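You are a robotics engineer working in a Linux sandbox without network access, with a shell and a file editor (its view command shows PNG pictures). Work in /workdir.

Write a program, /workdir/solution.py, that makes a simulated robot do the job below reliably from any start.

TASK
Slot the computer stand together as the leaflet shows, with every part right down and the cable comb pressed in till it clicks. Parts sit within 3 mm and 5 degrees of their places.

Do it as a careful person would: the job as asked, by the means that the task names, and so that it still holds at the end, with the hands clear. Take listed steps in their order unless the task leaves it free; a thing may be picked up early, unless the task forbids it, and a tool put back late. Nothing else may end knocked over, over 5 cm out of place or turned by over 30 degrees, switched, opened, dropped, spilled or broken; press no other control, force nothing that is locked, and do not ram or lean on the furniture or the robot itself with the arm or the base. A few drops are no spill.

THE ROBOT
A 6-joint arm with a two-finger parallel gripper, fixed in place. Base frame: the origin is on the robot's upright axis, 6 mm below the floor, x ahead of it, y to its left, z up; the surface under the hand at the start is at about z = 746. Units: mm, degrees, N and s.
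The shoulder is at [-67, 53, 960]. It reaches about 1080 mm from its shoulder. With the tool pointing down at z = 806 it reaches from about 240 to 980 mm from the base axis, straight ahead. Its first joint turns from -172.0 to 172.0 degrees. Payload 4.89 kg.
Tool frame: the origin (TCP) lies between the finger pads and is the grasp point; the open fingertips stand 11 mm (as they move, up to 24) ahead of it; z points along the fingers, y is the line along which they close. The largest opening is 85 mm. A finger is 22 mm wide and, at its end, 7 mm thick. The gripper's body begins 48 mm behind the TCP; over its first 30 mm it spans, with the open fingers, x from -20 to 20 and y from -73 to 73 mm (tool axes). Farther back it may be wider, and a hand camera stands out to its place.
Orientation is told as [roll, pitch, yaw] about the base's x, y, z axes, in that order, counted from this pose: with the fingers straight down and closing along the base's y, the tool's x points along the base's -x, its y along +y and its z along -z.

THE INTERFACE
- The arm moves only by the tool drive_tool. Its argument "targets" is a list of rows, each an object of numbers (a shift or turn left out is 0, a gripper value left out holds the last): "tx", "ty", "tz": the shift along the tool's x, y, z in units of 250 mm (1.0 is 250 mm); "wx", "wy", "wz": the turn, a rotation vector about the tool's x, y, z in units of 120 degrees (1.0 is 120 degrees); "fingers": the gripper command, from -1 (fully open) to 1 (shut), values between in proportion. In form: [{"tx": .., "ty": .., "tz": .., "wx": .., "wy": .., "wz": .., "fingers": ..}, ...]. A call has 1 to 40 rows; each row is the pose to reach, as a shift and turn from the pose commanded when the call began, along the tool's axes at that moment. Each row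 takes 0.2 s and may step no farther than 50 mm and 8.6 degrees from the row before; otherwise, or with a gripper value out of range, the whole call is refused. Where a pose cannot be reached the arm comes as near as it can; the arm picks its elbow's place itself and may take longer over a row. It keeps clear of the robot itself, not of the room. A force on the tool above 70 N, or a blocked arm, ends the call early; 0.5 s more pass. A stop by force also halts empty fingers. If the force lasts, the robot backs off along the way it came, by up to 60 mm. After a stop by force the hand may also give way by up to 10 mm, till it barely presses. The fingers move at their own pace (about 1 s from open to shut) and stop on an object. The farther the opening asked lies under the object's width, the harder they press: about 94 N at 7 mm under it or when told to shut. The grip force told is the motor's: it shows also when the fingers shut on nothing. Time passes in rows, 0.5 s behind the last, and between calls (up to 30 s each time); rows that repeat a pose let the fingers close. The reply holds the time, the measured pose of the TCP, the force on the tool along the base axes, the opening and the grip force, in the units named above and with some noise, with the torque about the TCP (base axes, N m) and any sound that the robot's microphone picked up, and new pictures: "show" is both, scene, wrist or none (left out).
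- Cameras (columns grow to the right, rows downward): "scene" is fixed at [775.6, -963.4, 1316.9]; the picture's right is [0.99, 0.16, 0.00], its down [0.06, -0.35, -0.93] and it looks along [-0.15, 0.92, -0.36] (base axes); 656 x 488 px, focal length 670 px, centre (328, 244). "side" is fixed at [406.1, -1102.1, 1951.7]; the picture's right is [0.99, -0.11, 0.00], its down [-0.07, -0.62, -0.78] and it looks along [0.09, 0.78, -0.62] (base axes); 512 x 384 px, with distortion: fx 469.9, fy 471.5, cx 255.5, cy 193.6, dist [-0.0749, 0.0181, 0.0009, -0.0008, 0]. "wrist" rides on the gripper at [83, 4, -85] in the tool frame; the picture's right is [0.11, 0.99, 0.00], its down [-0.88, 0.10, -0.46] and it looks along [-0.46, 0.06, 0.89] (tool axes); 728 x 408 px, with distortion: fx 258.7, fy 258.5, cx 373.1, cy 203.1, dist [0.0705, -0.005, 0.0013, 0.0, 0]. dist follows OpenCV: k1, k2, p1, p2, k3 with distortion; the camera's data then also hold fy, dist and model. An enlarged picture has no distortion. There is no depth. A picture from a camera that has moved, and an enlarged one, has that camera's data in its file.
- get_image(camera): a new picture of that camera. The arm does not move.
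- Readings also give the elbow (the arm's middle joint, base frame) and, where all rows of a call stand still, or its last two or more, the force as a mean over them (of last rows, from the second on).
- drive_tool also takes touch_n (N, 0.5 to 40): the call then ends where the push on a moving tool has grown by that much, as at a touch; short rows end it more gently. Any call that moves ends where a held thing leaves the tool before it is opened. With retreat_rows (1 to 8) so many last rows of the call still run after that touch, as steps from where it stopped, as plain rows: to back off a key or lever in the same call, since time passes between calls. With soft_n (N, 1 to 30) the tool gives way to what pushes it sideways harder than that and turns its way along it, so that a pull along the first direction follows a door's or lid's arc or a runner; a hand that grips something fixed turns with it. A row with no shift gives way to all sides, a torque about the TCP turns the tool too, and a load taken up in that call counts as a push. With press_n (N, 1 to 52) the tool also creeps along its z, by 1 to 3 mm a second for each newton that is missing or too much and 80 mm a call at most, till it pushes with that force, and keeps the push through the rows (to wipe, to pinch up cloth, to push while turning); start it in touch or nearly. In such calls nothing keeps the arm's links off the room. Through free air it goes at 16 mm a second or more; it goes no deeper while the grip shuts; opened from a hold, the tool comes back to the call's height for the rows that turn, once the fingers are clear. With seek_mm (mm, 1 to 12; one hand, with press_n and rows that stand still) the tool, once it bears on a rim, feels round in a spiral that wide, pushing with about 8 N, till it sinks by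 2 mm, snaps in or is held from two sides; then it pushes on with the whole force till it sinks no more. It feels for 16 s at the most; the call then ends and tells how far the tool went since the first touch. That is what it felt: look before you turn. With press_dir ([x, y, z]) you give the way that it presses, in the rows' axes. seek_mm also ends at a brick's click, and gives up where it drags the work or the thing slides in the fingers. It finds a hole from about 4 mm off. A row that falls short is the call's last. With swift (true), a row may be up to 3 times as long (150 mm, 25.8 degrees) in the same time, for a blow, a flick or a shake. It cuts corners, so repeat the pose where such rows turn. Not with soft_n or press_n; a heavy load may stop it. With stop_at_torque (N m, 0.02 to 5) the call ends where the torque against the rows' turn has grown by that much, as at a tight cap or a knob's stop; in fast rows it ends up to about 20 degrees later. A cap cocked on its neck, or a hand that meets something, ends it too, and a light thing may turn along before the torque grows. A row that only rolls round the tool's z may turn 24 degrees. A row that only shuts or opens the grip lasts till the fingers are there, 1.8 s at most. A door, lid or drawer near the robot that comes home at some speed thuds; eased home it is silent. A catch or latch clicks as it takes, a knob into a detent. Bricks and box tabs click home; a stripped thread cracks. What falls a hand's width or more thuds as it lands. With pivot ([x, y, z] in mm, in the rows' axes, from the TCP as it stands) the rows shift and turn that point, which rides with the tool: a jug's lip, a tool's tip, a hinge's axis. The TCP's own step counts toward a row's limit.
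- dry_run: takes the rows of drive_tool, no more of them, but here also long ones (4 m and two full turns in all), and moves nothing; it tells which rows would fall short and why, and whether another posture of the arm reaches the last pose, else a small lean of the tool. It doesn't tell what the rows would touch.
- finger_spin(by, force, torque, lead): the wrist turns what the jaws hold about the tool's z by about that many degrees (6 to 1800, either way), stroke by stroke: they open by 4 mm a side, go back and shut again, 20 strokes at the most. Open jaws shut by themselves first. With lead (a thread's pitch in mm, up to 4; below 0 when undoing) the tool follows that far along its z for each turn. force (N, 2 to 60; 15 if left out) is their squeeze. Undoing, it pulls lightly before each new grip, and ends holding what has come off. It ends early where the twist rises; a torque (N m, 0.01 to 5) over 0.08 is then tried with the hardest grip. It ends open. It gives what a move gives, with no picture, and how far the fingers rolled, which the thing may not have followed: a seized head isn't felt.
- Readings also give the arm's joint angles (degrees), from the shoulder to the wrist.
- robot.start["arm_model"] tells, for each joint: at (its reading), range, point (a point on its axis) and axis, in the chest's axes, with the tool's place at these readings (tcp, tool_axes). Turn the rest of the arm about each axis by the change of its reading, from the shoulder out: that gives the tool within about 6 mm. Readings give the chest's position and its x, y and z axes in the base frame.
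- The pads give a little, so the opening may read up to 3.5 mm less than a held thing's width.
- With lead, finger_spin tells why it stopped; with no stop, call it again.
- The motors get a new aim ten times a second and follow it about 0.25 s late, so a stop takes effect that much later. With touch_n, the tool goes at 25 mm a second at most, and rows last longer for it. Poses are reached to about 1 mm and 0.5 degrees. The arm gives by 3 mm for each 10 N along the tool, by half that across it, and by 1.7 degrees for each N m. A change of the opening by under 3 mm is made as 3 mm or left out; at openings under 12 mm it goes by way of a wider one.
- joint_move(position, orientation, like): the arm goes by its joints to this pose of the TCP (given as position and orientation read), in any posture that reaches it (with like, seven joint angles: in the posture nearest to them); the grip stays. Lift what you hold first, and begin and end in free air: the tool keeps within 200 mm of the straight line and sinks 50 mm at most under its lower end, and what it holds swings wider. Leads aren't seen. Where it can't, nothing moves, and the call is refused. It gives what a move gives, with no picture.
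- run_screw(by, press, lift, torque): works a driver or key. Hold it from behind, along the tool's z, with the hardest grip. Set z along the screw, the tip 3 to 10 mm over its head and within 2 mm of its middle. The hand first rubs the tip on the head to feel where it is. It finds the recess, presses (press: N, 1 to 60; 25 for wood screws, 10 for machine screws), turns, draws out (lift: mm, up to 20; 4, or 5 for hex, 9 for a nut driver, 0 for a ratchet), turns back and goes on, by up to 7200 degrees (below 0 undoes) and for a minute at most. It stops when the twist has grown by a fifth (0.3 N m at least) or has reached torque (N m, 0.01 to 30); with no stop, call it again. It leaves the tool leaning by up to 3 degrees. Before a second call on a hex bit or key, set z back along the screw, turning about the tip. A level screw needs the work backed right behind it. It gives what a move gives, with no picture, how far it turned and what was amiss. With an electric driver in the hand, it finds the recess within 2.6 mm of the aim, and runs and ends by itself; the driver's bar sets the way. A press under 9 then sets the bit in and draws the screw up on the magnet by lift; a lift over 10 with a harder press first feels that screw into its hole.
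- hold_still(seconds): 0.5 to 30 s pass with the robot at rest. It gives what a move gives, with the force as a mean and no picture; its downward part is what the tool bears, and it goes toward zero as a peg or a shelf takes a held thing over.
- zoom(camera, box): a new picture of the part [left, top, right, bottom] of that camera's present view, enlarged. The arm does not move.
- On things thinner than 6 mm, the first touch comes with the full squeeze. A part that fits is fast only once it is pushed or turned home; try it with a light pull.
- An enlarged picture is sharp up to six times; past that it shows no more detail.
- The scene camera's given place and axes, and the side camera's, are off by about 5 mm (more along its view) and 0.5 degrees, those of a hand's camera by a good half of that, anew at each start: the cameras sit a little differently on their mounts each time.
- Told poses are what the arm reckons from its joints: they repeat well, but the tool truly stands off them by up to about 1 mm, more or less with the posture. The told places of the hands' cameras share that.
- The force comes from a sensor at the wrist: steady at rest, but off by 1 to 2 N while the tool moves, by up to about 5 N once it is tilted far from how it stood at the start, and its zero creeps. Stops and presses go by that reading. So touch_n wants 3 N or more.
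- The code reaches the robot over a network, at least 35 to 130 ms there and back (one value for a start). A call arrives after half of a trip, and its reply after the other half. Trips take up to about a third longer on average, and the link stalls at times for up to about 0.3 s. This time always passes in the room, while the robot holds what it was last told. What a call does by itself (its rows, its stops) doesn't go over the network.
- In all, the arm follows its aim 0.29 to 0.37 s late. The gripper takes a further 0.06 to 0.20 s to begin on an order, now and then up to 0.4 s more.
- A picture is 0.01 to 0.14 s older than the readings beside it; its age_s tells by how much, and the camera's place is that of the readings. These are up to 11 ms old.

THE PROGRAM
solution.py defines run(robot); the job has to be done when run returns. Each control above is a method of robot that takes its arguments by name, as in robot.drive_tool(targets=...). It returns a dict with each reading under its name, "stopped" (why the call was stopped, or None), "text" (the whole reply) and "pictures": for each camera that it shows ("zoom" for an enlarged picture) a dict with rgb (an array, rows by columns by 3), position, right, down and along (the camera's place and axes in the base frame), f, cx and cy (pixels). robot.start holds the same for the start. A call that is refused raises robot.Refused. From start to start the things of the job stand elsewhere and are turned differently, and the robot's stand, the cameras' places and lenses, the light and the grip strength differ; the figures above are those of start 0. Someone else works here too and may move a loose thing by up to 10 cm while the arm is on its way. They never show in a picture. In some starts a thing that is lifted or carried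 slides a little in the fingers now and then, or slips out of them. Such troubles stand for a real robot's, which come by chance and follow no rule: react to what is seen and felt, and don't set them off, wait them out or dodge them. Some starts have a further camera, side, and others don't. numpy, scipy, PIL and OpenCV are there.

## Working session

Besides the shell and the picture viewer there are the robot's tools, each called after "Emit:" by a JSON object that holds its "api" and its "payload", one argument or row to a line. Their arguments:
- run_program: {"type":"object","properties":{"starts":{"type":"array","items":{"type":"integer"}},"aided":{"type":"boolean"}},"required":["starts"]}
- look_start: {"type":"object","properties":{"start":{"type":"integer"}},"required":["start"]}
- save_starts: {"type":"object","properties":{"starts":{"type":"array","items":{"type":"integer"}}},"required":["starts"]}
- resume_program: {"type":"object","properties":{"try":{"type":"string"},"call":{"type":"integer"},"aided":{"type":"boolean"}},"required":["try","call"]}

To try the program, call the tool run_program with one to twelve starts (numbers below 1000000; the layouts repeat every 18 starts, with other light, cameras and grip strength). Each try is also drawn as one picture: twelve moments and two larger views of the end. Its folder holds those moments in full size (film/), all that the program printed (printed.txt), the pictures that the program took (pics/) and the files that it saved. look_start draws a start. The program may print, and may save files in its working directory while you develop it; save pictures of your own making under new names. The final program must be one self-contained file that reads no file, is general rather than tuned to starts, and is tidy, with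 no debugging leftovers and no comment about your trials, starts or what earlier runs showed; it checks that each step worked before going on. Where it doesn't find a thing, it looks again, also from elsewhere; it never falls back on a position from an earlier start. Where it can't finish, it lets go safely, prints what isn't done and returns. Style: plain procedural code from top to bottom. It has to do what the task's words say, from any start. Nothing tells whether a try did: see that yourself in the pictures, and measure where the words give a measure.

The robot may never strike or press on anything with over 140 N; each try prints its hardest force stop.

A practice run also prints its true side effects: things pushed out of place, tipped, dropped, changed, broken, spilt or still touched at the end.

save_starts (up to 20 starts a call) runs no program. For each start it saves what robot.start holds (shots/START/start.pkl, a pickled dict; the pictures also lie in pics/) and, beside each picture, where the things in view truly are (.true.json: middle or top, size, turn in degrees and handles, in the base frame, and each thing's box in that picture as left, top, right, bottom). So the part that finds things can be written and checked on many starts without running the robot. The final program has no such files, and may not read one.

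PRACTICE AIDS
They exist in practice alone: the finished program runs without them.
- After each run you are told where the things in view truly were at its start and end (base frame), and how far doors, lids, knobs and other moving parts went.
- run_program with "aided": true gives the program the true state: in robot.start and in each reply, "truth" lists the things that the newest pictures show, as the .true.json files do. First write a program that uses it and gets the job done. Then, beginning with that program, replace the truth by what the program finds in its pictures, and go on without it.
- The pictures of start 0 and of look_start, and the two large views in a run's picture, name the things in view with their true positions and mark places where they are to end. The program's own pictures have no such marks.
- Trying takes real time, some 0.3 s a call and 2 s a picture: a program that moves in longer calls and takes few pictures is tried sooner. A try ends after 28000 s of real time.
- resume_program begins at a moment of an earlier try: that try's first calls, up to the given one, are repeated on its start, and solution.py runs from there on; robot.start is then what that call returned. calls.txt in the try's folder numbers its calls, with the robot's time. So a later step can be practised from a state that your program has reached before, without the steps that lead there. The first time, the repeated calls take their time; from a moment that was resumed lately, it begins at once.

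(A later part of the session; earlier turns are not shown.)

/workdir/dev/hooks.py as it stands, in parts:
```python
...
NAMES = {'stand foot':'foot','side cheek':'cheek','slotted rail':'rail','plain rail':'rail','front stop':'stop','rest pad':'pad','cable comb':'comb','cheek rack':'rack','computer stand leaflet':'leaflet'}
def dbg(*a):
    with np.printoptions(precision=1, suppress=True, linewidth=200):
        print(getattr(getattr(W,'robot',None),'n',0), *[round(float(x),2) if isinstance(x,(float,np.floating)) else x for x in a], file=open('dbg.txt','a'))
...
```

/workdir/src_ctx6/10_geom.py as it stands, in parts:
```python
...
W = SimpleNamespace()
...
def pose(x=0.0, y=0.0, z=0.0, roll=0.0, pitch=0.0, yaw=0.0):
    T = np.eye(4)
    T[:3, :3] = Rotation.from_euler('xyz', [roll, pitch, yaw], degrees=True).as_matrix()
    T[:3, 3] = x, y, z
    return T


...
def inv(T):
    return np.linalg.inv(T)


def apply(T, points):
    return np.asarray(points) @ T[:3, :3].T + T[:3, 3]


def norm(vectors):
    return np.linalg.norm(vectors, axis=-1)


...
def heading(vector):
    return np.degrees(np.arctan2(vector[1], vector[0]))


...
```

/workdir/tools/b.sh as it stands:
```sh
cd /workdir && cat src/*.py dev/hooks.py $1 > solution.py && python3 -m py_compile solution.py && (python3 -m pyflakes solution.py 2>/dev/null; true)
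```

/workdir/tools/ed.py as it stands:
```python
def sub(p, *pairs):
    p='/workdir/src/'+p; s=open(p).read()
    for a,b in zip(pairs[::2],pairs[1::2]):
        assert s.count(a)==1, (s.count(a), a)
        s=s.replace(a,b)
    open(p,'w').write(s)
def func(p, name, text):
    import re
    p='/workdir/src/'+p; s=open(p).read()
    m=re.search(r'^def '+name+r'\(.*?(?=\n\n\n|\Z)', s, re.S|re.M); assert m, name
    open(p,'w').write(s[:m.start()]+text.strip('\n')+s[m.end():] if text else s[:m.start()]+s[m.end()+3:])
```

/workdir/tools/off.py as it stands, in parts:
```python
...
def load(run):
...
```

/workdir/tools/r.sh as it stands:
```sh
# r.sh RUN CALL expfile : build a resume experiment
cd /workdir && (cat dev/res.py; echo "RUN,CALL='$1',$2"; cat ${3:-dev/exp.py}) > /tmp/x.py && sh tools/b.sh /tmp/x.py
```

```bash
cd /workdir && sh tools/r.sh 038_start102 234 && tail -12 solution.py && cat src/50_look.py
```

```text
        'tool',(inv(W.foot.T)@W.tool)[:3,3],'F',(W.force-W.tare)@W.foot.T[:3,:3],'M',10*W.torque@W.foot.T[:3,:3])
_tr=take_readings
def take_readings(r):
    W.torque=np.array(r['wrist_torque']); return _tr(r)
RUN,CALL='038_start102',234
def _run(robot):
    load_state(robot, RUN, CALL); W.aim=W.tool
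    for rear in loose_parts('rail')[:1]:
        rear.seat=free_seats('rail',W.foot,rail_seat(NOTCH_X))[0]; rear.base=W.foot; rear.T=W.foot.T@rear.seat
    R=sorted([t for t in W.things if t.kind=='rail'],key=lambda t:t.seat[1,3]); placed=dict(zip(('front rail','middle rail','rear rail'),R),foot=W.foot)
    for polish, (name, kind, base, place) in product((1, 0), STEPS[3:6]):
        placed[name] = install(name, kind, placed[base], place, placed.pop(name), polish); tru(name)
# ---------------------------------------------------------------- finding the things

def wide_views(poses):
    """A whole picture from each pose, or from a free place higher up and nearer to the robot."""
    views = []
    for T in poses:
        for back in range(0, 200, 20):
            station = pose(*-back * unit(T[:2, 3]), 0.6 * back) @ T
            if is_free(station, 30):
                travel(station, None if W.held else 85)
                views.append(wide_view())
                break
    return views


def ring(radius, height, bearings, turn=0.0):
    return [pose(yaw=bearing) @ pose(radius, 0, W.table + height, yaw=turn) @ FINGERS_DOWN
            for bearing in bearings]


def poses_around(place, distance):
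    place = [*place[:2], W.table]
    return [viewpoint(place, distance, heading(place) + turn, 22) for turn in (-110, 0, 110)]


def look_at(thing, opening=None, distance=None):
    """Enlarged pictures of a thing from two sides from which it is in plain sight, side by side."""
    middle, large = middle_of(thing), is_large(thing)
    points = to_room(thing, thing.shape.skin[::7])
    points = points[points[:, 2] >= middle[2]]
    outward = pose(*middle, yaw=heading(middle))
    options, leans = [], (42, 55) if large and abs(thing.T[2, 0]) > 0.7 else (0, 15, 30, 42)
    for turn, (slant, side), lean in product(range(-150, 181, 30), ((5, 50), (24, 0), (5, -50)), leans):
        T = viewpoint(middle, distance or (230 if large else 200), yaw_of(W.aim) + turn, slant) @ pose(y=side)
        T = outward @ pose(pitch=-lean) @ inv(outward) @ T
        if in_reach(T):
            eye = (T @ W.mount)[:3, 3]
            cost = abs(turn) / 150 + abs(posture(T).last) / 300 + lean / 30
            ray = unit((eye - middle) @ thing.T[:3, :3] * [0.3 if thing.kind == 'rail' else 1, 1, 1])
            options.append((cost + 5 * hidden(points, eye, others(thing), 0).mean(), T, ray))
    views, rays = [], []
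    for _, T, ray in sorted(options, key=lambda option: option[0]):
        if len(rays) < 2 and all(ray @ other < 0.94 for other in rays) and is_free(T):
            travel(T, opening)
            views.append(close_views(thing, 2 if large else 1) + ([wide_view()] if thing.base else []))
            rays.append(ray)
    return views


def best_fit(guesses, views, reach, **freedom):
    """Of several guesses at one thing, the one that matches best once it is fitted."""
    for guess in guesses:
        fit(guess, views, level_freedom(guess, **freedom), reach)
    return max(guesses, key=lambda guess: guess.match + 0.3 * guess.score, default=None)


def foot_among(guesses, views):
    """The guess whose slots and socket show that it is the foot, turned the right way round."""
    feet = []
    for guess, turn in product(guesses, (0, 180)):
        foot, W.scale = thing_at('foot', guess.T @ pose(yaw=turn)), guess.guess[4]
        fit(foot, views, level_freedom(foot), 10, scale_freedom=0.05)
        feet.append((foot.match * foot.holes, foot, W.scale))
    merit, foot, W.scale = max(feet, key=lambda entry: entry[0], default=(0, None, W.scale))
    return foot if merit > 0.06 else None


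def find_foot():
    """Find the foot and the leaflet from high above the place that the scene camera looks at."""
    scene = make_view(W.robot.start['pictures']['scene'], 'scene')
    eye, ray = scene.told[:3, 3], scene.told[:3, 2]
    spot, views = eye + ray * (W.table - eye[2]) / ray[2], []
    for radius, height, turns in ((660, 390, (5, -15, -35)), (560, 340, (-55, -25, -5, 20))):
        views += wide_views(ring(radius, height, heading(spot) + np.array(turns)))
        foot = foot_among(search('foot', views, spot, 650, 4, any_scale=True), views)
        if foot:
            W.foot, W.things, W.table = foot, [foot], foot.T[2, 3] - FOOT_HEIGHT * W.scale
            guesses = search('leaflet', views + [scene], foot.T[:3, 3], 600, 3)
            W.zone = pose(*foot.T[:3, 3], yaw=heading(foot.T[:3, 3]))
            guesses = [guess for guess in guesses if guess.score > max(0.25, 0.8 * guesses[0].score)]
            W.things += [best_fit(guesses, views, 20, rise=0)] if guesses else []
            return
    raise Setback('the foot was not found')


def calibrate():
    """Fit the foot, the kit's scale and the hand camera's seat together, to pictures from many sides."""
    place, views = W.foot.T[:3, 3], []
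    for distance, turn, roll, pitch in ((300, 0, 0, 0), (240, -80, 0, 0), (240, 70, 0, 0),
                                        (240, 0, 20, 12), (240, 0, -20, -12), (170, 0, 0, 0)):
        T = viewpoint(place, distance, heading(place) + turn, 18, roll, pitch)
        T = next((T for T in (pose(*-back * unit(place[:2])) @ T for back in (0, 40, 80)) if is_free(T)), None)
        if T is not None:
            travel(T)
            views += close_views(W.foot, 2)
    for reach in (10, 5, 2):
        fit(W.foot, views, level_freedom(W.foot), reach, (4, 0.5), 0.05)
    if W.foot.match < 0.45:
        raise Setback('the foot could not be measured')
    W.table = W.foot.T[2, 3] - FOOT_HEIGHT * W.scale


def fit_foot(views, places=()):
    """Fit the foot with all that stands on it, near where it was or one of these poses; tells whether it shows."""
    old, parts = W.foot.T, [thing for thing in W.things if thing.base is W.foot and is_large(thing)]
    SHAPES['stand'] = foot_shape([to_model(W.foot, to_room(part, hull.points))
                                  for part in parts for hull in part.shape.hulls])
    guesses = [thing_at('stand', T @ pose(x, y)) for T, x, y in product([old, *places], (0, 4, -4), (0, 4, -4))]
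    for guess in guesses:
        fit(guess, views, level_freedom(guess, 5, 0.1, 3), 3, blockers=others(W.foot, *parts))
        guess.score = guess.match + 0.3 * (guess.holes + guess.ends) - 0.008 * min(8, norm((guess.T - old)[:2, 3]))
    stand = max(guesses, key=lambda guess: guess.score)
    if stand.match < 0.42:
        return False
    W.foot.T = stand.T
    fit(W.foot, views, level_freedom(W.foot, 0.3, 0.1, 0.2), 1.5)
    for thing in W.things:
        if thing.base:
            thing.T = W.foot.T @ inv(old) @ thing.T
    return True


def find_foot_again():
    """Find the foot after it has been pushed; it is taken to have turned by less than a right angle."""
    for distance in (340, 420):
        old, known = W.foot.T, W.things
        views = wide_views(poses_around(old[:3, 3], distance))
        W.things = [thing for thing in others(W.foot) if not thing.base]
        guesses, W.things = search('foot', views, old[:3, 3], 160, 6), known
        places = [pose(*guess.T[:2, 3], old[2, 3], yaw=heading(guess.T[:2, 0] * (guess.T[:2, 0] @ old[:2, 0])))
                  for guess in guesses]
        if fit_foot(views, places) and fit_foot(sum(look_at(W.foot, distance=290), [])):
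            return
    raise Setback('the foot was lost')


def likeliest(kind, views, centre, radius, any_face):
    """Guesses at things of this kind that are not yet known, the best first."""
    guesses = search(kind, views, centre, radius, KIT[kind] + 3, any_face)
    if SHAPES[kind].colour != 'wood':
        return [guess for guess in guesses if guess.score > max(0.12, 0.5 * guesses[0].score)][:4]
    best_fit(guesses, views, 6, rise=5 if any_face else 0.3, tip=5 * any_face)
    guesses = [guess for guess in guesses if guess.score + guess.match / 3 > 0.5]
    return sorted(guesses, key=lambda guess: -guess.score - guess.match / 3 - guess.ends / 2 * (kind == 'rail'))[:4]


def survey(turn=0.0):
    """Pictures of all the table that is in reach."""
    bearing = heading(W.foot.T[:3, 3])
    return wide_views(ring(510, 270, bearing + np.linspace(-32, 34, 4), turn)
                      + ring(790, 270, bearing + np.linspace(32, -32, 6), turn))


def take_stock():
    views = W.survey = survey()
    W.black = gripper_colour(views)
    for thing in others(W.foot):
        thing.T[2, 3] = W.table
        fit(thing, views, level_freedom(thing, rise=0), 12)
    for kind in KIT:
        for guess in likeliest(kind, views, W.foot.T[:3, 3], 700, False):
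            if len(loose_parts(kind)) < KIT[kind] and not overlaps(guess):
                W.things.append(guess)
    # The pictures are kept, with the parts painted out, to tell later what has changed.
    for view in views:
        view.rgb[silhouette(view, [thing for thing in W.things if thing.kind in HOLDS])] = 255, 0, 255
    # Between the large things there is surely table, and between the rails their board.
    outline, board = (ConvexHull(np.concatenate([to_room(thing, thing.shape.points)[:, :2] for thing in things]))
                      for things in (filter(is_large, W.things), loose_parts('rail') or [W.foot]))
    grid = np.array(list(product(*map(np.arange, outline.min_bound, outline.max_bound, (25, 25)), [W.table])))
    W.spots, W.board = grid[gap_to([outline.equations], grid[:, :2]) < -30], board.equations


def loose_parts(kind):
    return [thing for thing in W.things if thing.kind == kind and not thing.base]


def lose(part):
    """Strike a part that is no longer where it was thought to be, and remember that place."""
    W.things, W.lost_at = others(part), middle_of(part)
    W.held = None if W.held is part else W.held


def levelled(thing):
    """A copy of the thing, with the axis that is nearest to the vertical set upright."""
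    up = thing.T[2, :3]
    axis = np.sign(up) * (np.abs(up) == np.abs(up).max())
    return turned(thing, np.degrees(np.arccos(min(axis @ up, 1))) * unit(np.cross(axis, up)))


def measure(part):
    """Look closely at a loose part, to see exactly how it lies; tells whether it is there."""
    views, large = sum(look_at(part, 50), []), is_large(part)
    known, W.things = W.things, others(part)
    if large:
        shifts = range(-30, 31, 10) if part.kind == 'rail' else [0]
        guesses = [thing_at(part.kind, part.T @ pose(x=shift)) for shift in shifts]
    else:
        guesses = search(part.kind, views, middle_of(part), 25, 8, True, apart=0)
        guesses = [guess for guess in guesses if guess.score > 0.15]
    for guess in guesses:
        tip = 3 * (np.abs(guess.T[2, :3]).max() < 0.9999)
        fit(guess, views, level_freedom(guess, rise=10 if large else 1, tip=tip * large), 7 if large else 3)
    if guesses:
        best = max(guesses, key=lambda guess: guess.evidence)
        for roll in range(0, 360, 90 if part.kind == 'rail' else 360):
            guesses.append(turned(best, (roll, 0, 0)))
            fit(guesses[-1], views, level_freedom(guesses[-1], tip=10), 6)
            guesses.append(levelled(guesses[-1]))
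            fit(guesses[-1], views, level_freedom(guesses[-1]), 4)
    guesses = [guess for guess in guesses if guess.match > 0.6 and guess.ends > 0.4 and not overlaps(guess)]
    W.things = known
    if guesses:
        vars(part).update(vars(max(guesses, key=lambda guess: guess.evidence)))
    return bool(guesses)


def second_views(place=None):
    """New pictures from where the first survey took its own: all, or those that show this place."""
    views = []
    for earlier in W.survey:
        _, local, there = project(earlier, np.zeros(3) if place is None else np.r_[place[:2], W.table])
        if place is None or there and norm(local) < 650:
            travel(earlier.hand.T, 85)
            views.append(wide_view())
            views[-1].earlier = earlier
    return views


def searches(place):
    """Ever wider searches for a lost part: pictures, with the middle and the radius of what they cover."""
    if place is not None:
        yield second_views(place), place, 240
        yield wide_views(poses_around(place, 330)), place, 240
    yield second_views(), W.zone[:3, 3], 700
    for turn in (70, -70):
        yield survey(turn), W.zone[:3, 3], 700


def confirm(guess, checked):
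    """Add a guess to the known things if a close look bears it out; no place is checked more than twice."""
    if sum(norm(middle_of(guess) - middle) < 15 for middle in checked) >= 2:
        return False
    checked.append(middle_of(guess))
    if not measure(guess):
        return False
    W.things.append(guess)
    return True


def is_complete(kind):
    return sum(thing.kind == kind for thing in W.things) >= KIT[kind]


def recover(kind):
    """Find the parts of this kind that have gone astray, and those that a falling one may have hit."""
    place, W.lost_at, checked = W.lost_at, None, []
    if place is not None:
        W.things = others(*[part for part in loose_parts(kind)
                            if norm((middle_of(part) - place)[:2]) < 1.3 * part.shape.radius])
    for views, centre, radius in searches(place):
        while any(confirm(guess, checked) for guess in likeliest(kind, views, centre, radius, True)):
            if is_complete(kind):
                return


def fetch(kind, plain):
    """Find and measure a loose part. The nearest to the foot comes first: it may be in the way."""
    for _ in range(4):
        if not is_complete(kind):
            recover(kind)
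        if not loose_parts(kind):
            break
        for part in sorted(loose_parts(kind), key=lambda part: (
                plain and part.holes > 0.35, norm(middle_of(part) - W.foot.T[:3, 3]))):
            if not measure(part):
                lose(part)
                break
            if not (plain and part.holes > 0.35):
                return part
        else:
            W.things = others(*loose_parts(kind))
    raise GiveUp('it was not found')
```

```bash
cd /workdir && cat src/60_hold.py
```

```text
# ---------------------------------------------------------------- taking hold

# Where the fingers can close on each part: the point between them, the roll and yaw that turn the
# closing line from the part's y, the width there, and a cost. A rail is held off its middle, so that
# the hand's camera sees its end.
HOLDS = {
    'comb': [((0, 0, 15), 0, 0, 18, 0), ((0, 0, 15), 0, 90, 32, 1)],
    'stop': [((0, 0, 18), 0, 0, 20, 0), ((0, 0, 18), 0, 90, 24, 0.3)],
    'pad': [((0, 0, 8.5), 0, 0, 20, 0), ((0, 0, 8.5), 0, 90, 32, 0.3)],
    'cheek': [((8, 0, 52), 0, 0, 9, 0), ((-25, 0, 48), 0, 0, 9, 1), ((0, 0, 15), 0, 0, 9, 3),
              ((-34, 0, 33), 90, 0, 66, 4), ((-88, 0, 23), 90, 0, 46, 8),
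              ((85.2, 0, 85.5), 0, 90, 13.6, 6), ((85.2, 0, 88), 0, 90, 13.6, 6.5)],
    'rail': [((x, 0, z), roll, 0, width, ((abs(x) - 45) / 30) ** 2) for x in (-117, -70, -45, 0, 45, 70, 117)
             for z, roll, width in ((-9, 0, 20), (-12, 90, 24))],
}


def grasps_of(part, twists=(0,)):
    """Ways to hold a part as it lies, the best first. G is the tool's pose in the part's axes.

    With a twist, the fingers close that many degrees askew of its faces.
    """
    grasps, sole = [], to_room(part, part.shape.skin)[:, 2].min()
    for (point, roll, yaw, width, cost), twist, tilt, flip in product(
            HOLDS[part.kind], twists, range(0, 360, 5), (0, 180)):
        G = from_step(np.r_[np.multiply(point, W.scale), twist * part.T[2, :3]]) @ pose(roll=roll, yaw=yaw)
        G = G @ pose(pitch=tilt) @ pose(yaw=flip) @ FINGERS_DOWN
        T, width = part.T @ G, width * W.scale
        if lean_of(T) < 113:
            continue
        blind = {'rail': point[0] * G[0, 0] <= 0, 'cheek': G[0, 0] > 0.5}.get(part.kind, False)
        cost += (180 - lean_of(T)) / 20 + 1.5 * blind + abs(twist) / 10
        cost -= 0.1 * point[0] * np.clip(part.T[2, 0], -0.3, 0.3) * (part.kind == 'rail')
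        deepest = (T[2, 3] - sole - 1.8 - 11 * abs(T[2, 0])) / -T[2, 2]
        for depth, room in product({min(depth * W.scale, deepest) for depth in (6, 3, 0, -3, -6)}, (16, 8)):
            if depth > -10:
                grasps.append(SimpleNamespace(
                    cost=cost + (6 - depth) / 6 + (16 - room) / 10, G=G @ pose(z=depth - fingertip(width)),
                    width=width, opening=min(width + room + abs(twist) / 3, 85), twist=twist))
    return sorted(grasps, key=lambda grasp: grasp.cost)


def grips_well(part, grasp):
    """Whether both pads bear on enough of the part, and the open hand is clear of it."""
    heights = fingertip(grasp.width) - np.arange(0.5, 30)
    face = np.array(list(product(np.arange(-10.5, 11), [grasp.width / 2 - 1.5], heights)))
    solids, hand = part.shape.solids, hand_at(grasp.G, grasp.opening).shape.skin
    areas = [np.sum(gap_to(solids, apply(grasp.G, face * [1, side, 1]) / W.scale) < 0) for side in (1, -1)]
    return min(areas) >= 28 and gap_to(solids, apply(grasp.G, hand) / W.scale).min() > 0.8


def crowding(part, T, openings, support=None, slanting=False):
    """A cost for how near the hand comes to other things at this pose; infinite where it cannot go.

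    It comes from straight above or, slanting, the last stretch along its fingers.
    """
    if not (in_reach(T) and in_reach(raised(T, 60))):
        return np.inf
    points = np.concatenate([hand_points(T, opening) for opening in openings])
    if clearance(points, others(part)) < 1.0:
        return np.inf
    shift = way_out(points, others(part), [-T[:3, 2]] * slanting)
    if shift is None or not in_reach(pose(*shift) @ T):
        return np.inf
    beside = [thing for thing in others(part, support) if not is_plate(thing)]
    return max(0, 7 - clearance(points, beside, floor=False)) / 2.5 + norm(shift) / 20


def way_to_draw_out(part, T):
    """The shift that takes a part, held at this pose, from under what is over it; or None."""
    lengthwise = part.T[:3, 0]
    points = np.r_[to_room(part, part.shape.skin), hand_points(T, 20)]
    return way_out(points + (0, 0, 3), others(part), [-T[:3, 2], lengthwise, -lengthwise], gap=-1.5)


def taking_cost(part, grasp):
    T = part.T @ grasp.G
    cost = crowding(part, T, (grasp.width, grasp.opening), slanting=True)
    if cost == np.inf or not grips_well(part, grasp) or not part.base and way_to_draw_out(part, T) is None:
        return np.inf
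    return cost


def plan(part, goals, steepest, support=None, twists=(0,)):
    """The best grasp that takes the part from where it lies to one of the goals, with that goal's index."""
    if not goals:
        return None
    best, least, upward = None, np.inf, np.array([goal[2, :3] for goal in goals])
    # A part that cannot be set upright yet is best left with its top toward the robot, and a rail on its end.
    merits = np.array([lean_of(goal) / 4 + 4 * abs(goal[:2, 2] @ unit(goal[:2, 3]) + 0.75)
                       - 14 * abs(goal[2, 0]) * (part.kind == 'rail') for goal in goals])
    options = []
    for grasp in grasps_of(part, twists):
        leans = np.degrees(np.arccos(np.clip(-upward @ grasp.G[:3, 2], -1, 1)))
        options.append((grasp.cost + merits + np.where(leans < steepest, leans / 15, np.inf), grasp))
    patience = 1500
    for costs, grasp in sorted(options, key=lambda option: option[0].min()):
        if costs.min() >= least or patience < 0:
            break
        costs += taking_cost(part, grasp) + abs(posture(part.T @ grasp.G).last) / 700
        for index in np.argsort(costs, kind='stable')[:60]:
            if costs[index] < least:
                T, patience = goals[index] @ grasp.G, patience - 1
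                cost = costs[index] + crowding(part, T, (grasp.width, grasp.opening), support)
                if cost + abs(posture(T).last) / 700 < least:
                    least, best, grasp.index = cost + abs(posture(T).last) / 700, grasp, index
                    patience = min(patience, 100)
    return best


def still_there(part, freedom):
    """Fit the part to a new look from where the hand is; tells whether it shows."""
    fit(part, close_views(part, 2 if is_large(part) else 1), freedom, 4)
    return part.match > 0.5 and part.ends > 0.35


def close_on(part, grasp):
    """Lower the open fingers round the part, and shut them."""
    T = part.T @ grasp.G
    shift = way_out(hand_points(T, grasp.opening), others(part), [-T[:3, 2]], gap=0)
    before = T if shift is None else pose(*shift) @ T
    travel(raised(before, 30))
    move(before, T, stride=4, touch_n=5)
    if norm((W.tool - T)[:3, 3]) > 4:
        move(raised(before, 10), stride=4)
        raise Setback('the fingers met something on the way down')
    move(W.aim)
    set_fingers(0)
    if not grasp.width - 4 < W.opening < grasp.width + 2.5 and not (grasp.twist and W.opening > 9):
        set_fingers(grasp.opening)
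        move(before, stride=4)
        raise Setback('the fingers did not close on it')


def pick(part, grasp):
    """Take the part in the planned way, and lift it off what bears it."""
    T, W.room = part.T @ grasp.G, grasp.opening
    shift = way_out(hand_points(T, grasp.opening), others(part), [-T[:3, 2]])
    out = way_to_draw_out(part, T)
    travel(raised(pose(*shift) @ T, 45), grasp.opening)
    if not shift.any() and not still_there(part, level_freedom(part, 3, 0, 1)):
        raise Setback('it has moved')
    close_on(part, grasp)
    # The fingers centre and square the part; along their faces it stays as it lay.
    left = step_between(W.tool, part.T @ grasp.G) * [1, 0, 1, 0, 1, 0]
    grip = from_step(left) @ inv(grasp.G)
    part.T = W.tool @ grip
    if part.kind == 'rail' and not still_there(part, level_freedom(part, 3, 1, 1)):
        raise Setback('it has moved')
    W.held, W.grip = part, grip
    move(raised(W.aim, 3), raised(pose(*out) @ W.aim, 3), raised(pose(*out) @ W.aim, 16), stride=4)


def measure_grip(part, goal):
    """See how the part sits in the fingers: it may have slid down, or swung too far to reach its goal."""
    large, old = is_large(part), W.grip
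    views = close_views(part, 2 if large else 1)
    squeezed = np.abs(W.grip[1, :3]) > 0.7
    freedom = np.r_[np.where(squeezed, 1, (4 * large, 4 * large, 6)), 3 * (large and squeezed[0]), 0, 1]
    guesses = [thing_at(part.kind, raised(W.tool @ W.grip, -slide)) for slide in (0, 4, 8, 12, 16)]
    merits = [fit(guess, views, freedom, 3, blockers=others(part)) - 0.01 * k for k, guess in enumerate(guesses)]
    if max(merits) < 0.65:
        for swing, slide in product(range(-50, 51, 10), (0, 6)):
            pads = pose(z=fingertip(W.opening) - 8)
            guesses.append(thing_at(part.kind, raised(W.tool @ pads @ pose(pitch=swing) @ inv(pads) @ W.grip, -slide)))
            freedom = np.r_[np.where(squeezed, 1, 6), np.where(squeezed, 10, 1)]
            merits.append(fit(guesses[-1], views, freedom, 6, blockers=others(part)) - 0.1)
    if max(merits) > 0.5:
        part.T = guesses[np.argmax(merits)].T
        part.match, W.grip = max(merits), inv(W.tool) @ part.T
    if norm(step_between(old, W.grip)[3:]) > 5 and crowding(part, goal @ inv(W.grip), [W.room]) == np.inf:
        raise Setback('it has swung in the fingers')


def let_go():
    """Open the fingers a little and go up."""
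    W.held = None
    set_fingers(max(W.room, W.opening))
    move(raised(W.aim, 15), stride=8)
    move(raised(W.aim, 45), stride=20)


def is_open(points, obstacles, gap):
    """Whether these points keep this gap from the obstacles, also as they come down from above."""
    return clearance(points, obstacles, floor=False) > gap and way_out(points, obstacles, gap=gap) is not None


def ground_at(places):
    """The height of what would bear a part at each place; NaN near an edge."""
    plate, board = plate_gaps(places), gap_to([W.board], places[:, :2])
    return W.table + np.select([plate < -12, plate < 12, board < -5, board < 40],
                               [FOOT_HEIGHT * W.scale, np.nan, BOARD_HEIGHT, np.nan], 0)


def resting_places(part):
    """Poses in which the part can be set down, at least as upright as it is, with room around it."""
    rests = [T for T in rests_of(part.shape)
             if np.abs(T[2, int(part.kind == 'cheek'):3]).max() > 0.99 and lean_of(T) < lean_of(part.T) + 25]
    beside = [to_room(thing, thing.shape.skin) for thing in others(part) if not is_plate(thing)]
    nearest, places = KDTree(np.concatenate([[(0, 0, 0)], *beside])[:, :2]), []
    for rest, yaw in product(rests, np.arange(0, 360, 24) + W.random.uniform(0, 24)):
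        skin = apply(pose(yaw=yaw) @ rest, part.shape.skin * W.scale)
        shift = np.r_[-skin.mean(0)[:2], 3 - skin[:, 2].min()]
        outline = (skin + shift)[::len(skin) // 40] * [1, 1, 0]
        sole = W.spots[:, None] + outline * (0.8 if part.kind == 'cheek' and lean_of(rest) < 1 else 0.5)
        ground = ground_at(sole.reshape(-1, 3)).reshape(sole.shape[:2])
        room = nearest.query((W.spots[:, None] + outline)[..., :2], distance_upper_bound=70)[0].min(1)
        merit = np.minimum(room, 70) - np.abs(norm(W.spots[:, :2]) - 650) / 8 + W.random.uniform(0, 15, len(room))
        good, chosen = (np.ptp(ground, axis=1) == 0) & (room > 10), []
        for spot in np.c_[W.spots[:, :2], ground[:, 0]][good][np.argsort(-merit[good])]:
            if len(chosen) < 3 and all(norm(spot - other) > 100 for other in chosen):
                chosen += [spot] if is_open(skin + shift + spot, others(part), 2) else []
        places += [pose(*spot + shift, yaw=yaw) @ rest for spot in chosen]
    return places


def table_doubt(place):
    """How far a place is from where there is known to be table."""
    return norm((W.spots - place)[:, :2]).min()


def set_down(goal):
    """Lower the held part till it touches, and let it go."""
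    travel(raised(goal @ inv(W.grip), 30))
    measure_grip(W.held, goal)
    T = goal @ inv(W.grip)
    travel(raised(T, 12))
    move(raised(T, -14), stride=1.5, touch_n=4)
    W.held = None
    set_fingers(W.room)
    move(W.aim @ pose(z=-30), stride=5)
    let_go()


def put_aside():
    """Set the held part down where there is room, or else on whatever is under it."""
    for place in sorted(resting_places(W.held), key=lambda T: round(T[2, :3] @ W.grip[2, :3], 1)):
        if crowding(W.held, place @ inv(W.grip), (W.opening, W.room)) < np.inf:
            return set_down(place)
    move(raised(W.aim, W.table - W.aim[2, 3]), stride=4, touch_n=4)
    lose(W.held)
    let_go()


def ways_to_push(part):
    """Shifts by which the part can slide over the table, those that give the fingers most room first."""
    skin, grasps, options = to_room(part, part.shape.skin), grasps_of(part), []
    hands = [hand_points(part.T @ grasp.G, grasp.opening) for grasp in grasps[::len(grasps) // 50 + 1]]
    beside = [thing for thing in others(part) if not is_plate(thing) or thing.T[2, 3] > skin[:, 2].min() + 5]
    lengthwise = heading(part.T[:3, int(abs(part.T[2, 0]) > 0.7)])
    for yaw in range(0, 360, 90 if is_large(part) else 30):
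        for distance in (12, 24, 36, 48, 60):
            shift = pose(yaw=lengthwise + yaw)[:3, 0] * distance
            now, then = (table_doubt(middle_of(part) + by) for by in (0, shift))
            if clearance(skin + shift + (0, 0, 3), beside, floor=False) < -1.5 or then > max(now, 30):
                break
            room = sorted(min(10, clearance(hand[hand[:, 2] < W.table + 150] + shift, beside, floor=False))
                          for hand in hands)
            options.append((np.mean(room[-5:]) + np.mean(room) / 3 + W.random.uniform(0, 1), shift))
    return [shift for _, shift in sorted(options, key=lambda option: -option[0])]


def nudge(part):
    """With shut fingers, push a part that cannot be gripped to where it has more room."""
    skin, middle = to_room(part, part.shape.skin), middle_of(part)
    for shift in ways_to_push(part):
        way = unit(shift)
        behind = (middle - skin) @ way
        sole = skin[behind > behind.max() - 15, 2].min() if is_large(part) else skin[:, 2].min()
        for lean in np.linspace(0, 65, 120):
            T = from_step(np.r_[middle, lean * unit(W.random.normal(size=2)), 0])
            T = T @ pose(yaw=heading(way) + 90 * W.random.integers(4) + lean * W.random.normal() / 3) @ FINGERS_DOWN
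            tip = apply(T, list(product((-11, 11), (-7, 7), fingertip(0) - np.array([0, 12]))))
            T = pose(*-way[:2] * (behind.max() + 3 + np.max((tip - middle) @ way)), sole + 4 - tip[:, 2].min()) @ T
            end, points = pose(*shift + 3 * way) @ T, hand_points(T, 0)
            if (crowding(None, T, [0], slanting=True) < np.inf and in_reach(end)
                    and all(clearance(points + k * way, others(part)) > 1 for k in np.arange(3, norm(shift) + 4, 6))):
                before = pose(*way_out(points, W.things, [-T[:3, 2]])) @ T
                travel(raised(before, 30), 0)
                if not move(before, T, stride=4, touch_n=5):
                    move(end, stride=4, touch_n=5)
                    part.T = pose(*way * max(0, (W.tool - T)[:3, 3] @ way - 3)) @ part.T
                    move(T, stride=8)
                move(before, raised(before, 30), stride=8)
                return
    raise Setback('there is no way to take hold of it')


def turn_up(part):
    """Lay a part down so that it is easier to put in."""
    places = resting_places(part)
    grasp = plan(part, places, 64)
    if not grasp and not is_large(part):
        grasp = plan(part, places, 64, twists=(12, -12, 24, -24, 36, -36))
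    if not grasp:
        return nudge(part)
    pick(part, grasp)
    set_down(places[grasp.index])
```

Emit:
{"api": "resume_program", "payload": {
  "try": "044_start102",
  "call": 362,
  "aided": true
}}

```text
start 102: the program ran to its end; ended at 588 s after 82 calls; force stops 0; side effects: none; picture: runs/046_start102/film.png
truly, at the start (base frame, mm): stand foot middle [579.0, 300.0, 754.0], turned 35.0 degrees; side cheek middle [333.0, 598.0, 808.0], turned -23.0 degrees; side cheek middle [378.0, 578.0, 808.0], turned -23.0 degrees; slotted rail middle [821.0, 62.0, 765.0], turned -151.0 degrees; plain rail middle [790.0, 100.0, 765.0], turned 26.0 degrees; slotted rail middle [741.0, 174.0, 765.0], turned 24.0 degrees; front stop middle [264.0, 413.0, 765.0], turned -115.0 degrees; front stop middle [479.0, 536.0, 771.0], turned 157.0 degrees; rest pad middle [373.0, 311.0, 756.0], turned 85.0 degrees; rest pad middle [424.0, 559.0, 762.0], turned 157.0 degrees; cable comb middle [513.0, 645.0, 771.0], turned 85.0 degrees; rail board middle [781.0, 123.0, 749.0], turned -61.0 degrees
truly, at the end (base frame, mm): stand foot middle [579.0, 300.0, 754.0], turned 35.0 degrees; side cheek middle [502.0, 246.0, 809.0], turned 35.0 degrees; side cheek middle [656.0, 355.0, 809.0], turned 35.0 degrees; slotted rail middle [540.0, 355.0, 851.0], turned -145.0 degrees; plain rail middle [579.0, 300.0, 828.0], turned 35.0 degrees; slotted rail middle [618.0, 246.0, 806.0], turned 35.0 degrees; front stop middle [264.0, 413.0, 765.0], turned -115.0 degrees; front stop middle [479.0, 536.0, 771.0], turned 157.0 degrees; rest pad middle [373.0, 311.0, 756.0], turned 85.0 degrees; rest pad middle [424.0, 559.0, 762.0], turned 157.0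 degrees; cable comb middle [599.0, 272.0, 765.0], turned 35.0 degrees; computer stand leaflet middle [812.0, 552.0, 878.0], turned -38.0 degrees; rail board middle [781.0, 123.0, 749.0], turned -61.0 degrees; cheek rack middle [410.0, 565.0, 753.0], turned -23.0 degrees
```

```bash
cd /workdir; cut -c1-330 runs/046*/dbg.txt | head -60; cat tools/rep.sh; cat dev/hooks.py | head -120
```

```text
8     fit_foot -> True foot(579,300,753 l0 s0.00 m0.91 h0.67 e0.53 true-0-0+1)
8   offset_of rail(579,300,834 l3 s0.00 m0.00 h0.08 e0.00 true+1+1-0) -> [ 0.9 -0.1  5.6 -0.   3.2 -0.1]
18     press_and_draw [ 0.6 -1.6  0.2]
27     press_and_draw [ 0.4 -0.3  0.3]
28   press_on rail(579,300,834 l3 s0.00 m0.00 h0.08 e0.00 true-0-0-6)
36     fit_foot -> True foot(579,301,753 l0 s0.00 m0.92 h0.83 e0.59 true-0-1+1)
36   offset_of rail(579,300,829 l0 s0.00 m0.00 h0.08 e0.00 true-0-0-1) -> [-0.1 -0.2  0.1  0.   0.2  0.1]
36 install middle rail -> rail(579,300,829 l0 s0.00 m0.00 h0.08 e0.00 true-0-0-1)
37 middle rail foot [579.0, 300.0] 35.0 si[-94.   0.  55.]t0 si[94.6  0.8 55. ]t0 sl[-0.3 67.4 97. ]t0 pl[ 0. -0. 74.]t0 sl[  0.9 -66.6  52. ]t0 tool [ 62.5 -49.5 215.3] F [0. 0. 0.] M [ 0.3 -0.7  0.1]
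45     fit_foot -> True foot(579,301,753 l0 s0.00 m0.73 h0.88 e0.33 true-0-1+1)
45   offset_of rail(618,245,806 l0 s0.00 m0.00 h0.85 e0.00 true-0+1-0) -> [ 0.1  0.2  0.8 -0.  -0.2  0.1]
45 install front rail -> rail(618,245,806 l0 s0.00 m0.00 h0.85 e0.00 true-0+1-0)
46 front rail foot [579.0, 300.0] 35.0 si[-94.   -0.2  55. ]t0 si[94.6  1.  55. ]t0 sl[-0.5 67.4 97. ]t0 pl[ 0. -0. 74.]t0 sl[  1.1 -66.6  52. ]t0 tool [  60.6 -116.2  186.2] F [0. 0. 0.] M [-0.6 -0.5  0.2]
54     fit_foot -> True foot(579,300,754 l0 s0.00 m0.65 h0.82 e0.64 true-0-0+0)
54   offset_of rail(540,355,852 l0 s0.70 m0.00 h0.75 e0.00 true+0-0-1) -> [-0.7 -0.   0.2  0.  -0.   0.1]
54 install rear rail -> rail(540,355,852 l0 s0.70 m0.00 h0.75 e0.00 true+0-0-1)
55 rear rail foot [579.0, 300.0] 35.0 si[-94.   -0.1  55. ]t0 si[94.6  0.9 55. ]t0 sl[-0.4 67.4 97. ]t0 pl[ 0.  0. 74.]t0 sl[  1.  -66.6  52. ]t0 tool [ 63.7  18.6 232.2] F [0. 0. 0.] M [0.3 0.3 0.3]
63     fit_foot -> True foot(579,301,753 l0 s0.00 m0.88 h0.90 e0.58 true-0-1+1)
63   offset_of rail(579,300,829 l0 s0.00 m0.00 h0.08 e0.00 true-0-0-1) -> [-0.2 -0.2  0.2  0.   0.1  0.2]
63 install middle rail -> rail(579,300,829 l0 s0.00 m0.00 h0.08 e0.00 true-0-0-1)
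64 middle rail foot [579.0, 300.0] 35.0 si[-94.   -0.1  55. ]t0 si[94.6  0.9 55. ]t0 sl[-0.4 67.4 97. ]t0 pl[-0.  0. 74.]t0 sl[  1.  -66.6  52. ]t0 tool [ 61.7 -49.  209.9] F [0. 0. 0.] M [-0.4 -0.4  0.2]
72     fit_foot -> True foot(579,301,753 l0 s0.00 m0.72 h0.84 e0.39 true-0-1+1)
72   offset_of rail(618,245,806 l0 s0.00 m0.00 h0.85 e0.00 true+0+1+0) -> [-0.1  0.3  0.3 -0.  -0.2  0.1]
72 install front rail -> rail(618,245,806 l0 s0.00 m0.00 h0.85 e0.00 true+0+1+0)
73 front rail foot [579.0, 300.0] 35.0 si[-94.   -0.3  55. ]t0 si[94.6  1.1 55. ]t0 sl[-0.5 67.4 97. ]t0 pl[ 0. -0. 74.]t0 sl[  1.1 -66.6  52. ]t0 tool [  62.6 -116.4  186.5] F [0. 0. 0.] M [-0.2  0.1  0.4]
81     fit_foot -> True foot(579,300,753 l0 s0.00 m0.65 h0.87 e0.59 true-0-0+1)
81   offset_of rail(540,355,851 l0 s0.70 m0.00 h0.75 e0.00 true-0-0-0) -> [-0.7 -0.   0.1  0.  -0.   0.1]
81 install rear rail -> rail(540,355,851 l0 s0.70 m0.00 h0.75 e0.00 true-0-0-0)
82 rear rail foot [579.0, 300.0] 35.0 si[-94.   -0.1  55. ]t0 si[94.6  0.9 55. ]t0 sl[-0.4 67.4 97. ]t0 pl[ 0. -0. 74.]t0 sl[  1.  -66.6  52. ]t0 tool [ 62.1  18.9 232.9] F [0. 0. 0.] M [-0.3  0.1  0.3]
82 real 82.02 robot 73.56 cpu 9.23 pics 48 clock 587.2
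# short report of a run number
for d in /workdir/runs/$1_start${2:-*}; do echo "== ${d##*/}"; python3 - $d <<'P'
import sys,re
out=''
for l in open(sys.argv[1]+'/dbg.txt'):
    w=l.split()
    if len(w)<2: continue
    n,k=w[0],w[1]
    if k=='calibrate': out+=re.search(r'm0\.\d+',l).group()+' '+re.search(r' s[01]\.\d{3}',l).group()+' |'
    elif k=='measure' and 'False' in l: out+=f' notthere@{n}:{w[2].split("(")[0]}'
    elif k=='feel_down': out+=f' f{w[3]}'
    elif k=='push': out+=(' p' if 'True' in l else ' P!')+l.split('height ')[1].split()[0]
    elif k=='offset_of':
        v=[float(x) for x in l.split('[')[-1].split(']')[0].split()]
        if max(map(abs,v))>1.15: out+=f' off@{n}'+str(v).replace(' ','')
    elif k=='measure_grip': pass
    elif k=='install': out+=f' {w[2][0]}{w[3][0]}@{n}|'
    elif k in('straighten','press_on','turn_up','find_foot_again'): out+=f' {k.upper()}@{n}'
    elif k=='!!': out+=f' !!{n} '+' '.join(w[2:])+';'
    elif k=='real': out+=' '+' '.join(x.split('.')[0] for x in w[1:])
    elif 'Error' in l or 'File ' in l: out+='\n'+l.strip()
out=re.sub(r"( !!\d+ ([^;]*);)( !!\d+ \2;)+",r"\1(rep)",out).replace(" Setback","");out=re.sub(r" f-?[01]\.\d p-?[01]\.\d","",out);print(out[:1300])
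P
done


# ======== development hooks (not part of the final program)
import pickle, time, traceback
LOG = []
NAMES = {'stand foot':'foot','side cheek':'cheek','slotted rail':'rail','plain rail':'rail','front stop':'stop','rest pad':'pad','cable comb':'comb','cheek rack':'rack','computer stand leaflet':'leaflet'}
def dbg(*a):
    with np.printoptions(precision=1, suppress=True, linewidth=200):
        print(getattr(getattr(W,'robot',None),'n',0), *[round(float(x),2) if isinstance(x,(float,np.floating)) else x for x in a], file=open('dbg.txt','a'))
def snapshot():
    ix=lambda t: next((i for i,u in enumerate(W.things) if u is t),None)
    return dict(scale=W.scale, table=W.table, err=dict(W.camera_error), things=[(t.kind,t.T.copy(),dict(seat=t.seat,base=ix(t.base),holes=t.holes,score=t.score)) for t in W.things], grip=W.grip, held=ix(W.held), aim=W.aim, spots=list(W.spots), sounds=list(W.sounds), zone=W.zone, lost=LOST[0])
class Spy:
    def __init__(s, robot):
        s._r = robot; s.start = robot.start; s.Refused = robot.Refused; s.truth = robot.start.get('truth'); s.n = 0; s.npic=0; s.busy=0
        s.file=open('log.pkl','wb'); pickle.dump(robot.start,s.file)
    def __getattr__(s, name):
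        def call(**kw):
            t=time.time(); r = getattr(s._r, name)(**kw); s.n += 1; s.busy+=time.time()-t
            if r.get('truth') is not None: s.truth = r['truth']
            for k, c in r.get('pictures', {}).items():
                s.npic+=1
                pickle.dump(dict(pic=dict(c, rgb=cv2.imencode('.png', c['rgb'])[1]), camera=kw.get('camera'), tool=W.tool, opening=W.opening, truth=r.get('truth'), tag='/'.join(STACK), n=s.n, state=snapshot()), s.file); s.file.flush()
            if 'position' in r:
                s.clock=r['clock']
                known=('clock','position','orientation','wrist_','mean force','gripper_width','grip_force','joint','elbow','chest')
                extra=[l[:170] for l in r['text'].split('\n') if not l.startswith(known)]
                opts={k:v for k,v in kw.items() if k!='targets'}
                print(s.n, r['clock'], STACK[-1:], len(kw.get('targets',[])), opts, r['position'], r['orientation'], 'F', r['wrist_force'], r['wrist_torque'], 'w', r['gripper_width'], r['grip_force'], 'j7', r['joint angles'][6], extra, file=open('moves.txt','a'))
            return r
        return call
def true_things(truth):
    out=[]
    for t in truth or []:
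        if t['name'] in NAMES:
            k=NAMES[t['name']]; th=thing_at(k,None); th.name=t['name']; th.tilt=t['tilt']
            th.T=pose(*t['centre'],yaw=t['yaw']+(90 if k in('cheek','leaflet') else 0))@pose(*(-th.shape.middle*scale_of(th)))
            out.append(th)
    return out
def say(t):
    if isinstance(t,np.ndarray) and t.shape==(4,4): return f'<{t[0,3]:.0f},{t[1,3]:.0f},{t[2,3]:.1f}>'
    if isinstance(t,np.ndarray): return np.array2string(t,precision=1,suppress_small=True)
    if hasattr(t,'G'): return f'grasp at {say(t.G)} w{t.width:.0f} o{t.opening:.0f} tw{t.twist} #{t.index}'
    if hasattr(t,'kind'):
        m=middle_of(t); s=f'{t.kind}({m[0]:.0f},{m[1]:.0f},{m[2]:.0f} l{lean_of(t.T):.0f} s{t.score:.2f} m{t.match:.2f}'+(f' h{t.holes:.2f} e{t.ends:.2f}' if t.shape.radius>50 else '')
        c=[middle_of(u)-m for u in true_things(getattr(W.robot,'truth',None)) if u.kind==t.kind]
        return s+(' true%+.0f%+.0f%+.0f'%tuple(min(c,key=norm)) if c else '')+')'
    if isinstance(t,(list,tuple)): return '' if t and hasattr(t[0],'rgb') else '['+' '.join(say(u) for u in t[:4])+']'
    if isinstance(t,(float,np.floating)): return f'{t:.1f}'
    return '' if callable(t) else str(t)
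STACK=[]; LOST=[None]; _lose=lose
def lose(part):
    _lose(part); LOST[0]=(part.kind,W.lost_at)
def spy_on(name, args=1, after=None):
    f=globals().get(name)
    if f is None: return
    def g(*a,**k):
        STACK.append(name); t=time.process_time()
        try: r=f(*a,**k)
        except (Setback,GiveUp) as e:
            if not hasattr(e,'told'): e.told=1; dbg('  '*len(STACK)+'!!', name, type(e).__name__, e)
            raise
        finally: STACK.pop()
        t=time.process_time()-t
        if args is not None: dbg('  '*len(STACK)+name, *[say(x) for x in a[:args]], *(['->',say(r)] if r is not None else []), *([after(*a)] if after else []), *([f'{t:.0f}s'] if t>3 else []))
        return r
    globals()[name]=g
def hook_all():
    spy_on('find_foot',0,lambda:say(W.things)+f' s{W.scale:.3f}'); spy_on('calibrate',0,lambda:say(W.foot)+f' s{W.scale:.3f} '+say(step_between(np.eye(4),W.camera_error['wrist'])))
    spy_on('take_stock',0,lambda:' '.join(say(t) for t in W.things))
    spy_on('measure_grip',1,lambda p,g:say(inv(W.grip)[:3,3])); spy_on('fit_foot',0,lambda *v:say(W.foot))
    spy_on('push',2,lambda T,*a:f'height {W.tool[2,3]-T[2,3]:.1f}')
    for n in 'measure plan still_there offset_of refit likeliest turn_up nudge roll_over straighten press_on install lose set_down'.split(): spy_on(n)
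    for n in 'find_foot_again withdraw'.split(): spy_on(n,0)
    spy_on('feel_down',0); spy_on('sticks',0); spy_on('press_and_draw',0,lambda T:say(step_between(W.tool,T)[:3]))
    for n in 'pick insert measure_seat close_on let_go fetch recover survey second_views'.split(): spy_on(n,None)
_run = run
def run(robot):
    t0=time.time(); spy=Spy(robot); hook_all()
    try: _run(spy)
    except Exception: dbg(traceback.format_exc()); raise
    finally:
        dbg('real', time.time()-t0, 'robot', spy.busy, 'cpu', time.process_time(), 'pics', spy.npic, 'clock', spy.__dict__.get('clock'))
```

```bash
cd /workdir && ls runs/046_start102 runs/038_start101 && python3 - <<'E'
import pickle
s=pickle.load(open('runs/046_start102/log.pkl','rb'))
for t in s.get('truth',[])[:3]: print(t)
E
df -h /workdir | tail -1; du -sh runs
```

```text
runs/038_start101:
calls.txt
dbg.txt
film
film.png
log.pkl
moves.txt
pics
printed.txt
solution.py

runs/046_start102:
calls.txt
dbg.txt
film
film.png
log.pkl
moves.txt
pics
printed.txt
solution.py
{'name': 'stand foot', 'centre': [579.0, 300.0, 754.0], 'size': [248.0, 198.0, 17.0], 'yaw': 35.0, 'tilt': 0, 'foot_top_z': [745.0, 762.0]}
{'name': 'side cheek', 'centre': [502.0, 246.0, 809.0], 'size': [9.0, 182.0, 116.0], 'yaw': 35.0, 'tilt': 0, 'foot_top_z': [751.0, 867.0]}
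{'name': 'side cheek', 'centre': [656.0, 355.0, 809.0], 'size': [9.0, 182.0, 116.0], 'yaw': 35.0, 'tilt': 0, 'foot_top_z': [751.0, 867.0]}
/dev/vda        252G   10G   72G  13% /
8.5G	runs
```

```bash
cd /workdir && python3 - <<'E'
exec(open('tools/ed.py').read())
sub('dev/hooks.py', "    try: _run(spy)\n", "    try: _run(spy); verdict()\n")
sub('dev/hooks.py', "_run = run\n", '''def verdict():
    if not W.robot.truth: return
    W.robot.get_image(camera='scene'); T=W.robot.truth; f=[t for t in T if t['name']=='stand foot'][0]; s=W.scale
    F=pose(*f['centre'],yaw=heading(W.foot.T[:3,0])); out=[]; worst=0
    goals={'comb':[(0,-35,12.5)],'cheek':[(x,0,56.2) for x in(-95,95)],'rail':[(0,y,75.7+.342*y) for y in(-68,0,68)],'stop':[(x,-68,74.5) for x in(-55,55)],'pad':[(x,68,112) for x in(-55,55)]}
    for t in T:
        k=NAMES.get(t['name'])
        if k in goals:
            d=min((apply(inv(F),t['centre'])-s*np.array(g) for g in goals[k]),key=norm); worst=max(worst,norm(d))
            out.append(f"{k}{d.round(1).tolist()}t{t['tilt']}" if norm(d)>1.9 or t['tilt']>1 else '')
    dbg('VERDICT',len(out),f'worst {worst:.1f}',*filter(None,out))
_run = run
''')
sub('tools/rep.sh', "    elif k=='real'", "    elif k=='VERDICT': out+='\\n  '+l.strip()\n    elif k=='real'")
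sub('tools/rep.sh', "print(out[:1300])", "print(out if len(out)<1400 else out[:1000]+' ... '+out[-400:])")
E
sh tools/b.sh
```

```text
Traceback (most recent call last):
  File "<stdin>", line 2, in <module>
  File "<string>", line 2, in sub
FileNotFoundError: [Errno 2] No such file or directory: '/workdir/src/dev/hooks.py'
```

```bash
cd /workdir && cat tools/ed.py && python3 - <<'E'
exec(open('tools/ed.py').read())
sub('../dev/hooks.py', "    try: _run(spy)\n", "    try: _run(spy); verdict()\n")
sub('../dev/hooks.py', "_run = run\n", '''def verdict():
    if not W.robot.truth: return
    W.robot.get_image(camera='scene'); T=W.robot.truth; f=[t for t in T if t['name']=='stand foot'][0]; s=W.scale
    F=pose(*f['centre'],yaw=heading(W.foot.T[:3,0])); out=[]; worst=0
    goals={'comb':[(0,-35,12.5)],'cheek':[(x,0,56.2) for x in(-95,95)],'rail':[(0,y,75.7+.342*y) for y in(-68,0,68)],'stop':[(x,-68,74.5) for x in(-55,55)],'pad':[(x,68,112) for x in(-55,55)]}
    for t in T:
        k=NAMES.get(t['name'])
        if k in goals:
            d=min((apply(inv(F),t['centre'])-s*np.array(g) for g in goals[k]),key=norm); worst=max(worst,norm(d))
            out.append(f"{k}{d.round(1).tolist()}t{t['tilt']}" if norm(d)>1.9 or t['tilt']>1 else '')
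    dbg('VERDICT',len(out),f'worst {worst:.1f}',*filter(None,out))
_run = run
''')
sub('../tools/rep.sh', "    elif k=='real'", "    elif k=='VERDICT': out+='\\n  '+l.strip()\n    elif k=='real'")
sub('../tools/rep.sh', "print(out[:1300])", "print(out if len(out)<1400 else out[:1000]+' ... '+out[-400:])")
E
sh tools/b.sh
```

```text
def sub(p, *pairs):
    p='/workdir/src/'+p; s=open(p).read()
    for a,b in zip(pairs[::2],pairs[1::2]):
        assert s.count(a)==1, (s.count(a), a)
        s=s.replace(a,b)
    open(p,'w').write(s)
def func(p, name, text):
    import re
    p='/workdir/src/'+p; s=open(p).read()
    m=re.search(r'^def '+name+r'\(.*?(?=\n\n\n|\Z)', s, re.S|re.M); assert m, name
    open(p,'w').write(s[:m.start()]+text.strip('\n')+s[m.end():] if text else s[:m.start()]+s[m.end()+3:])
```

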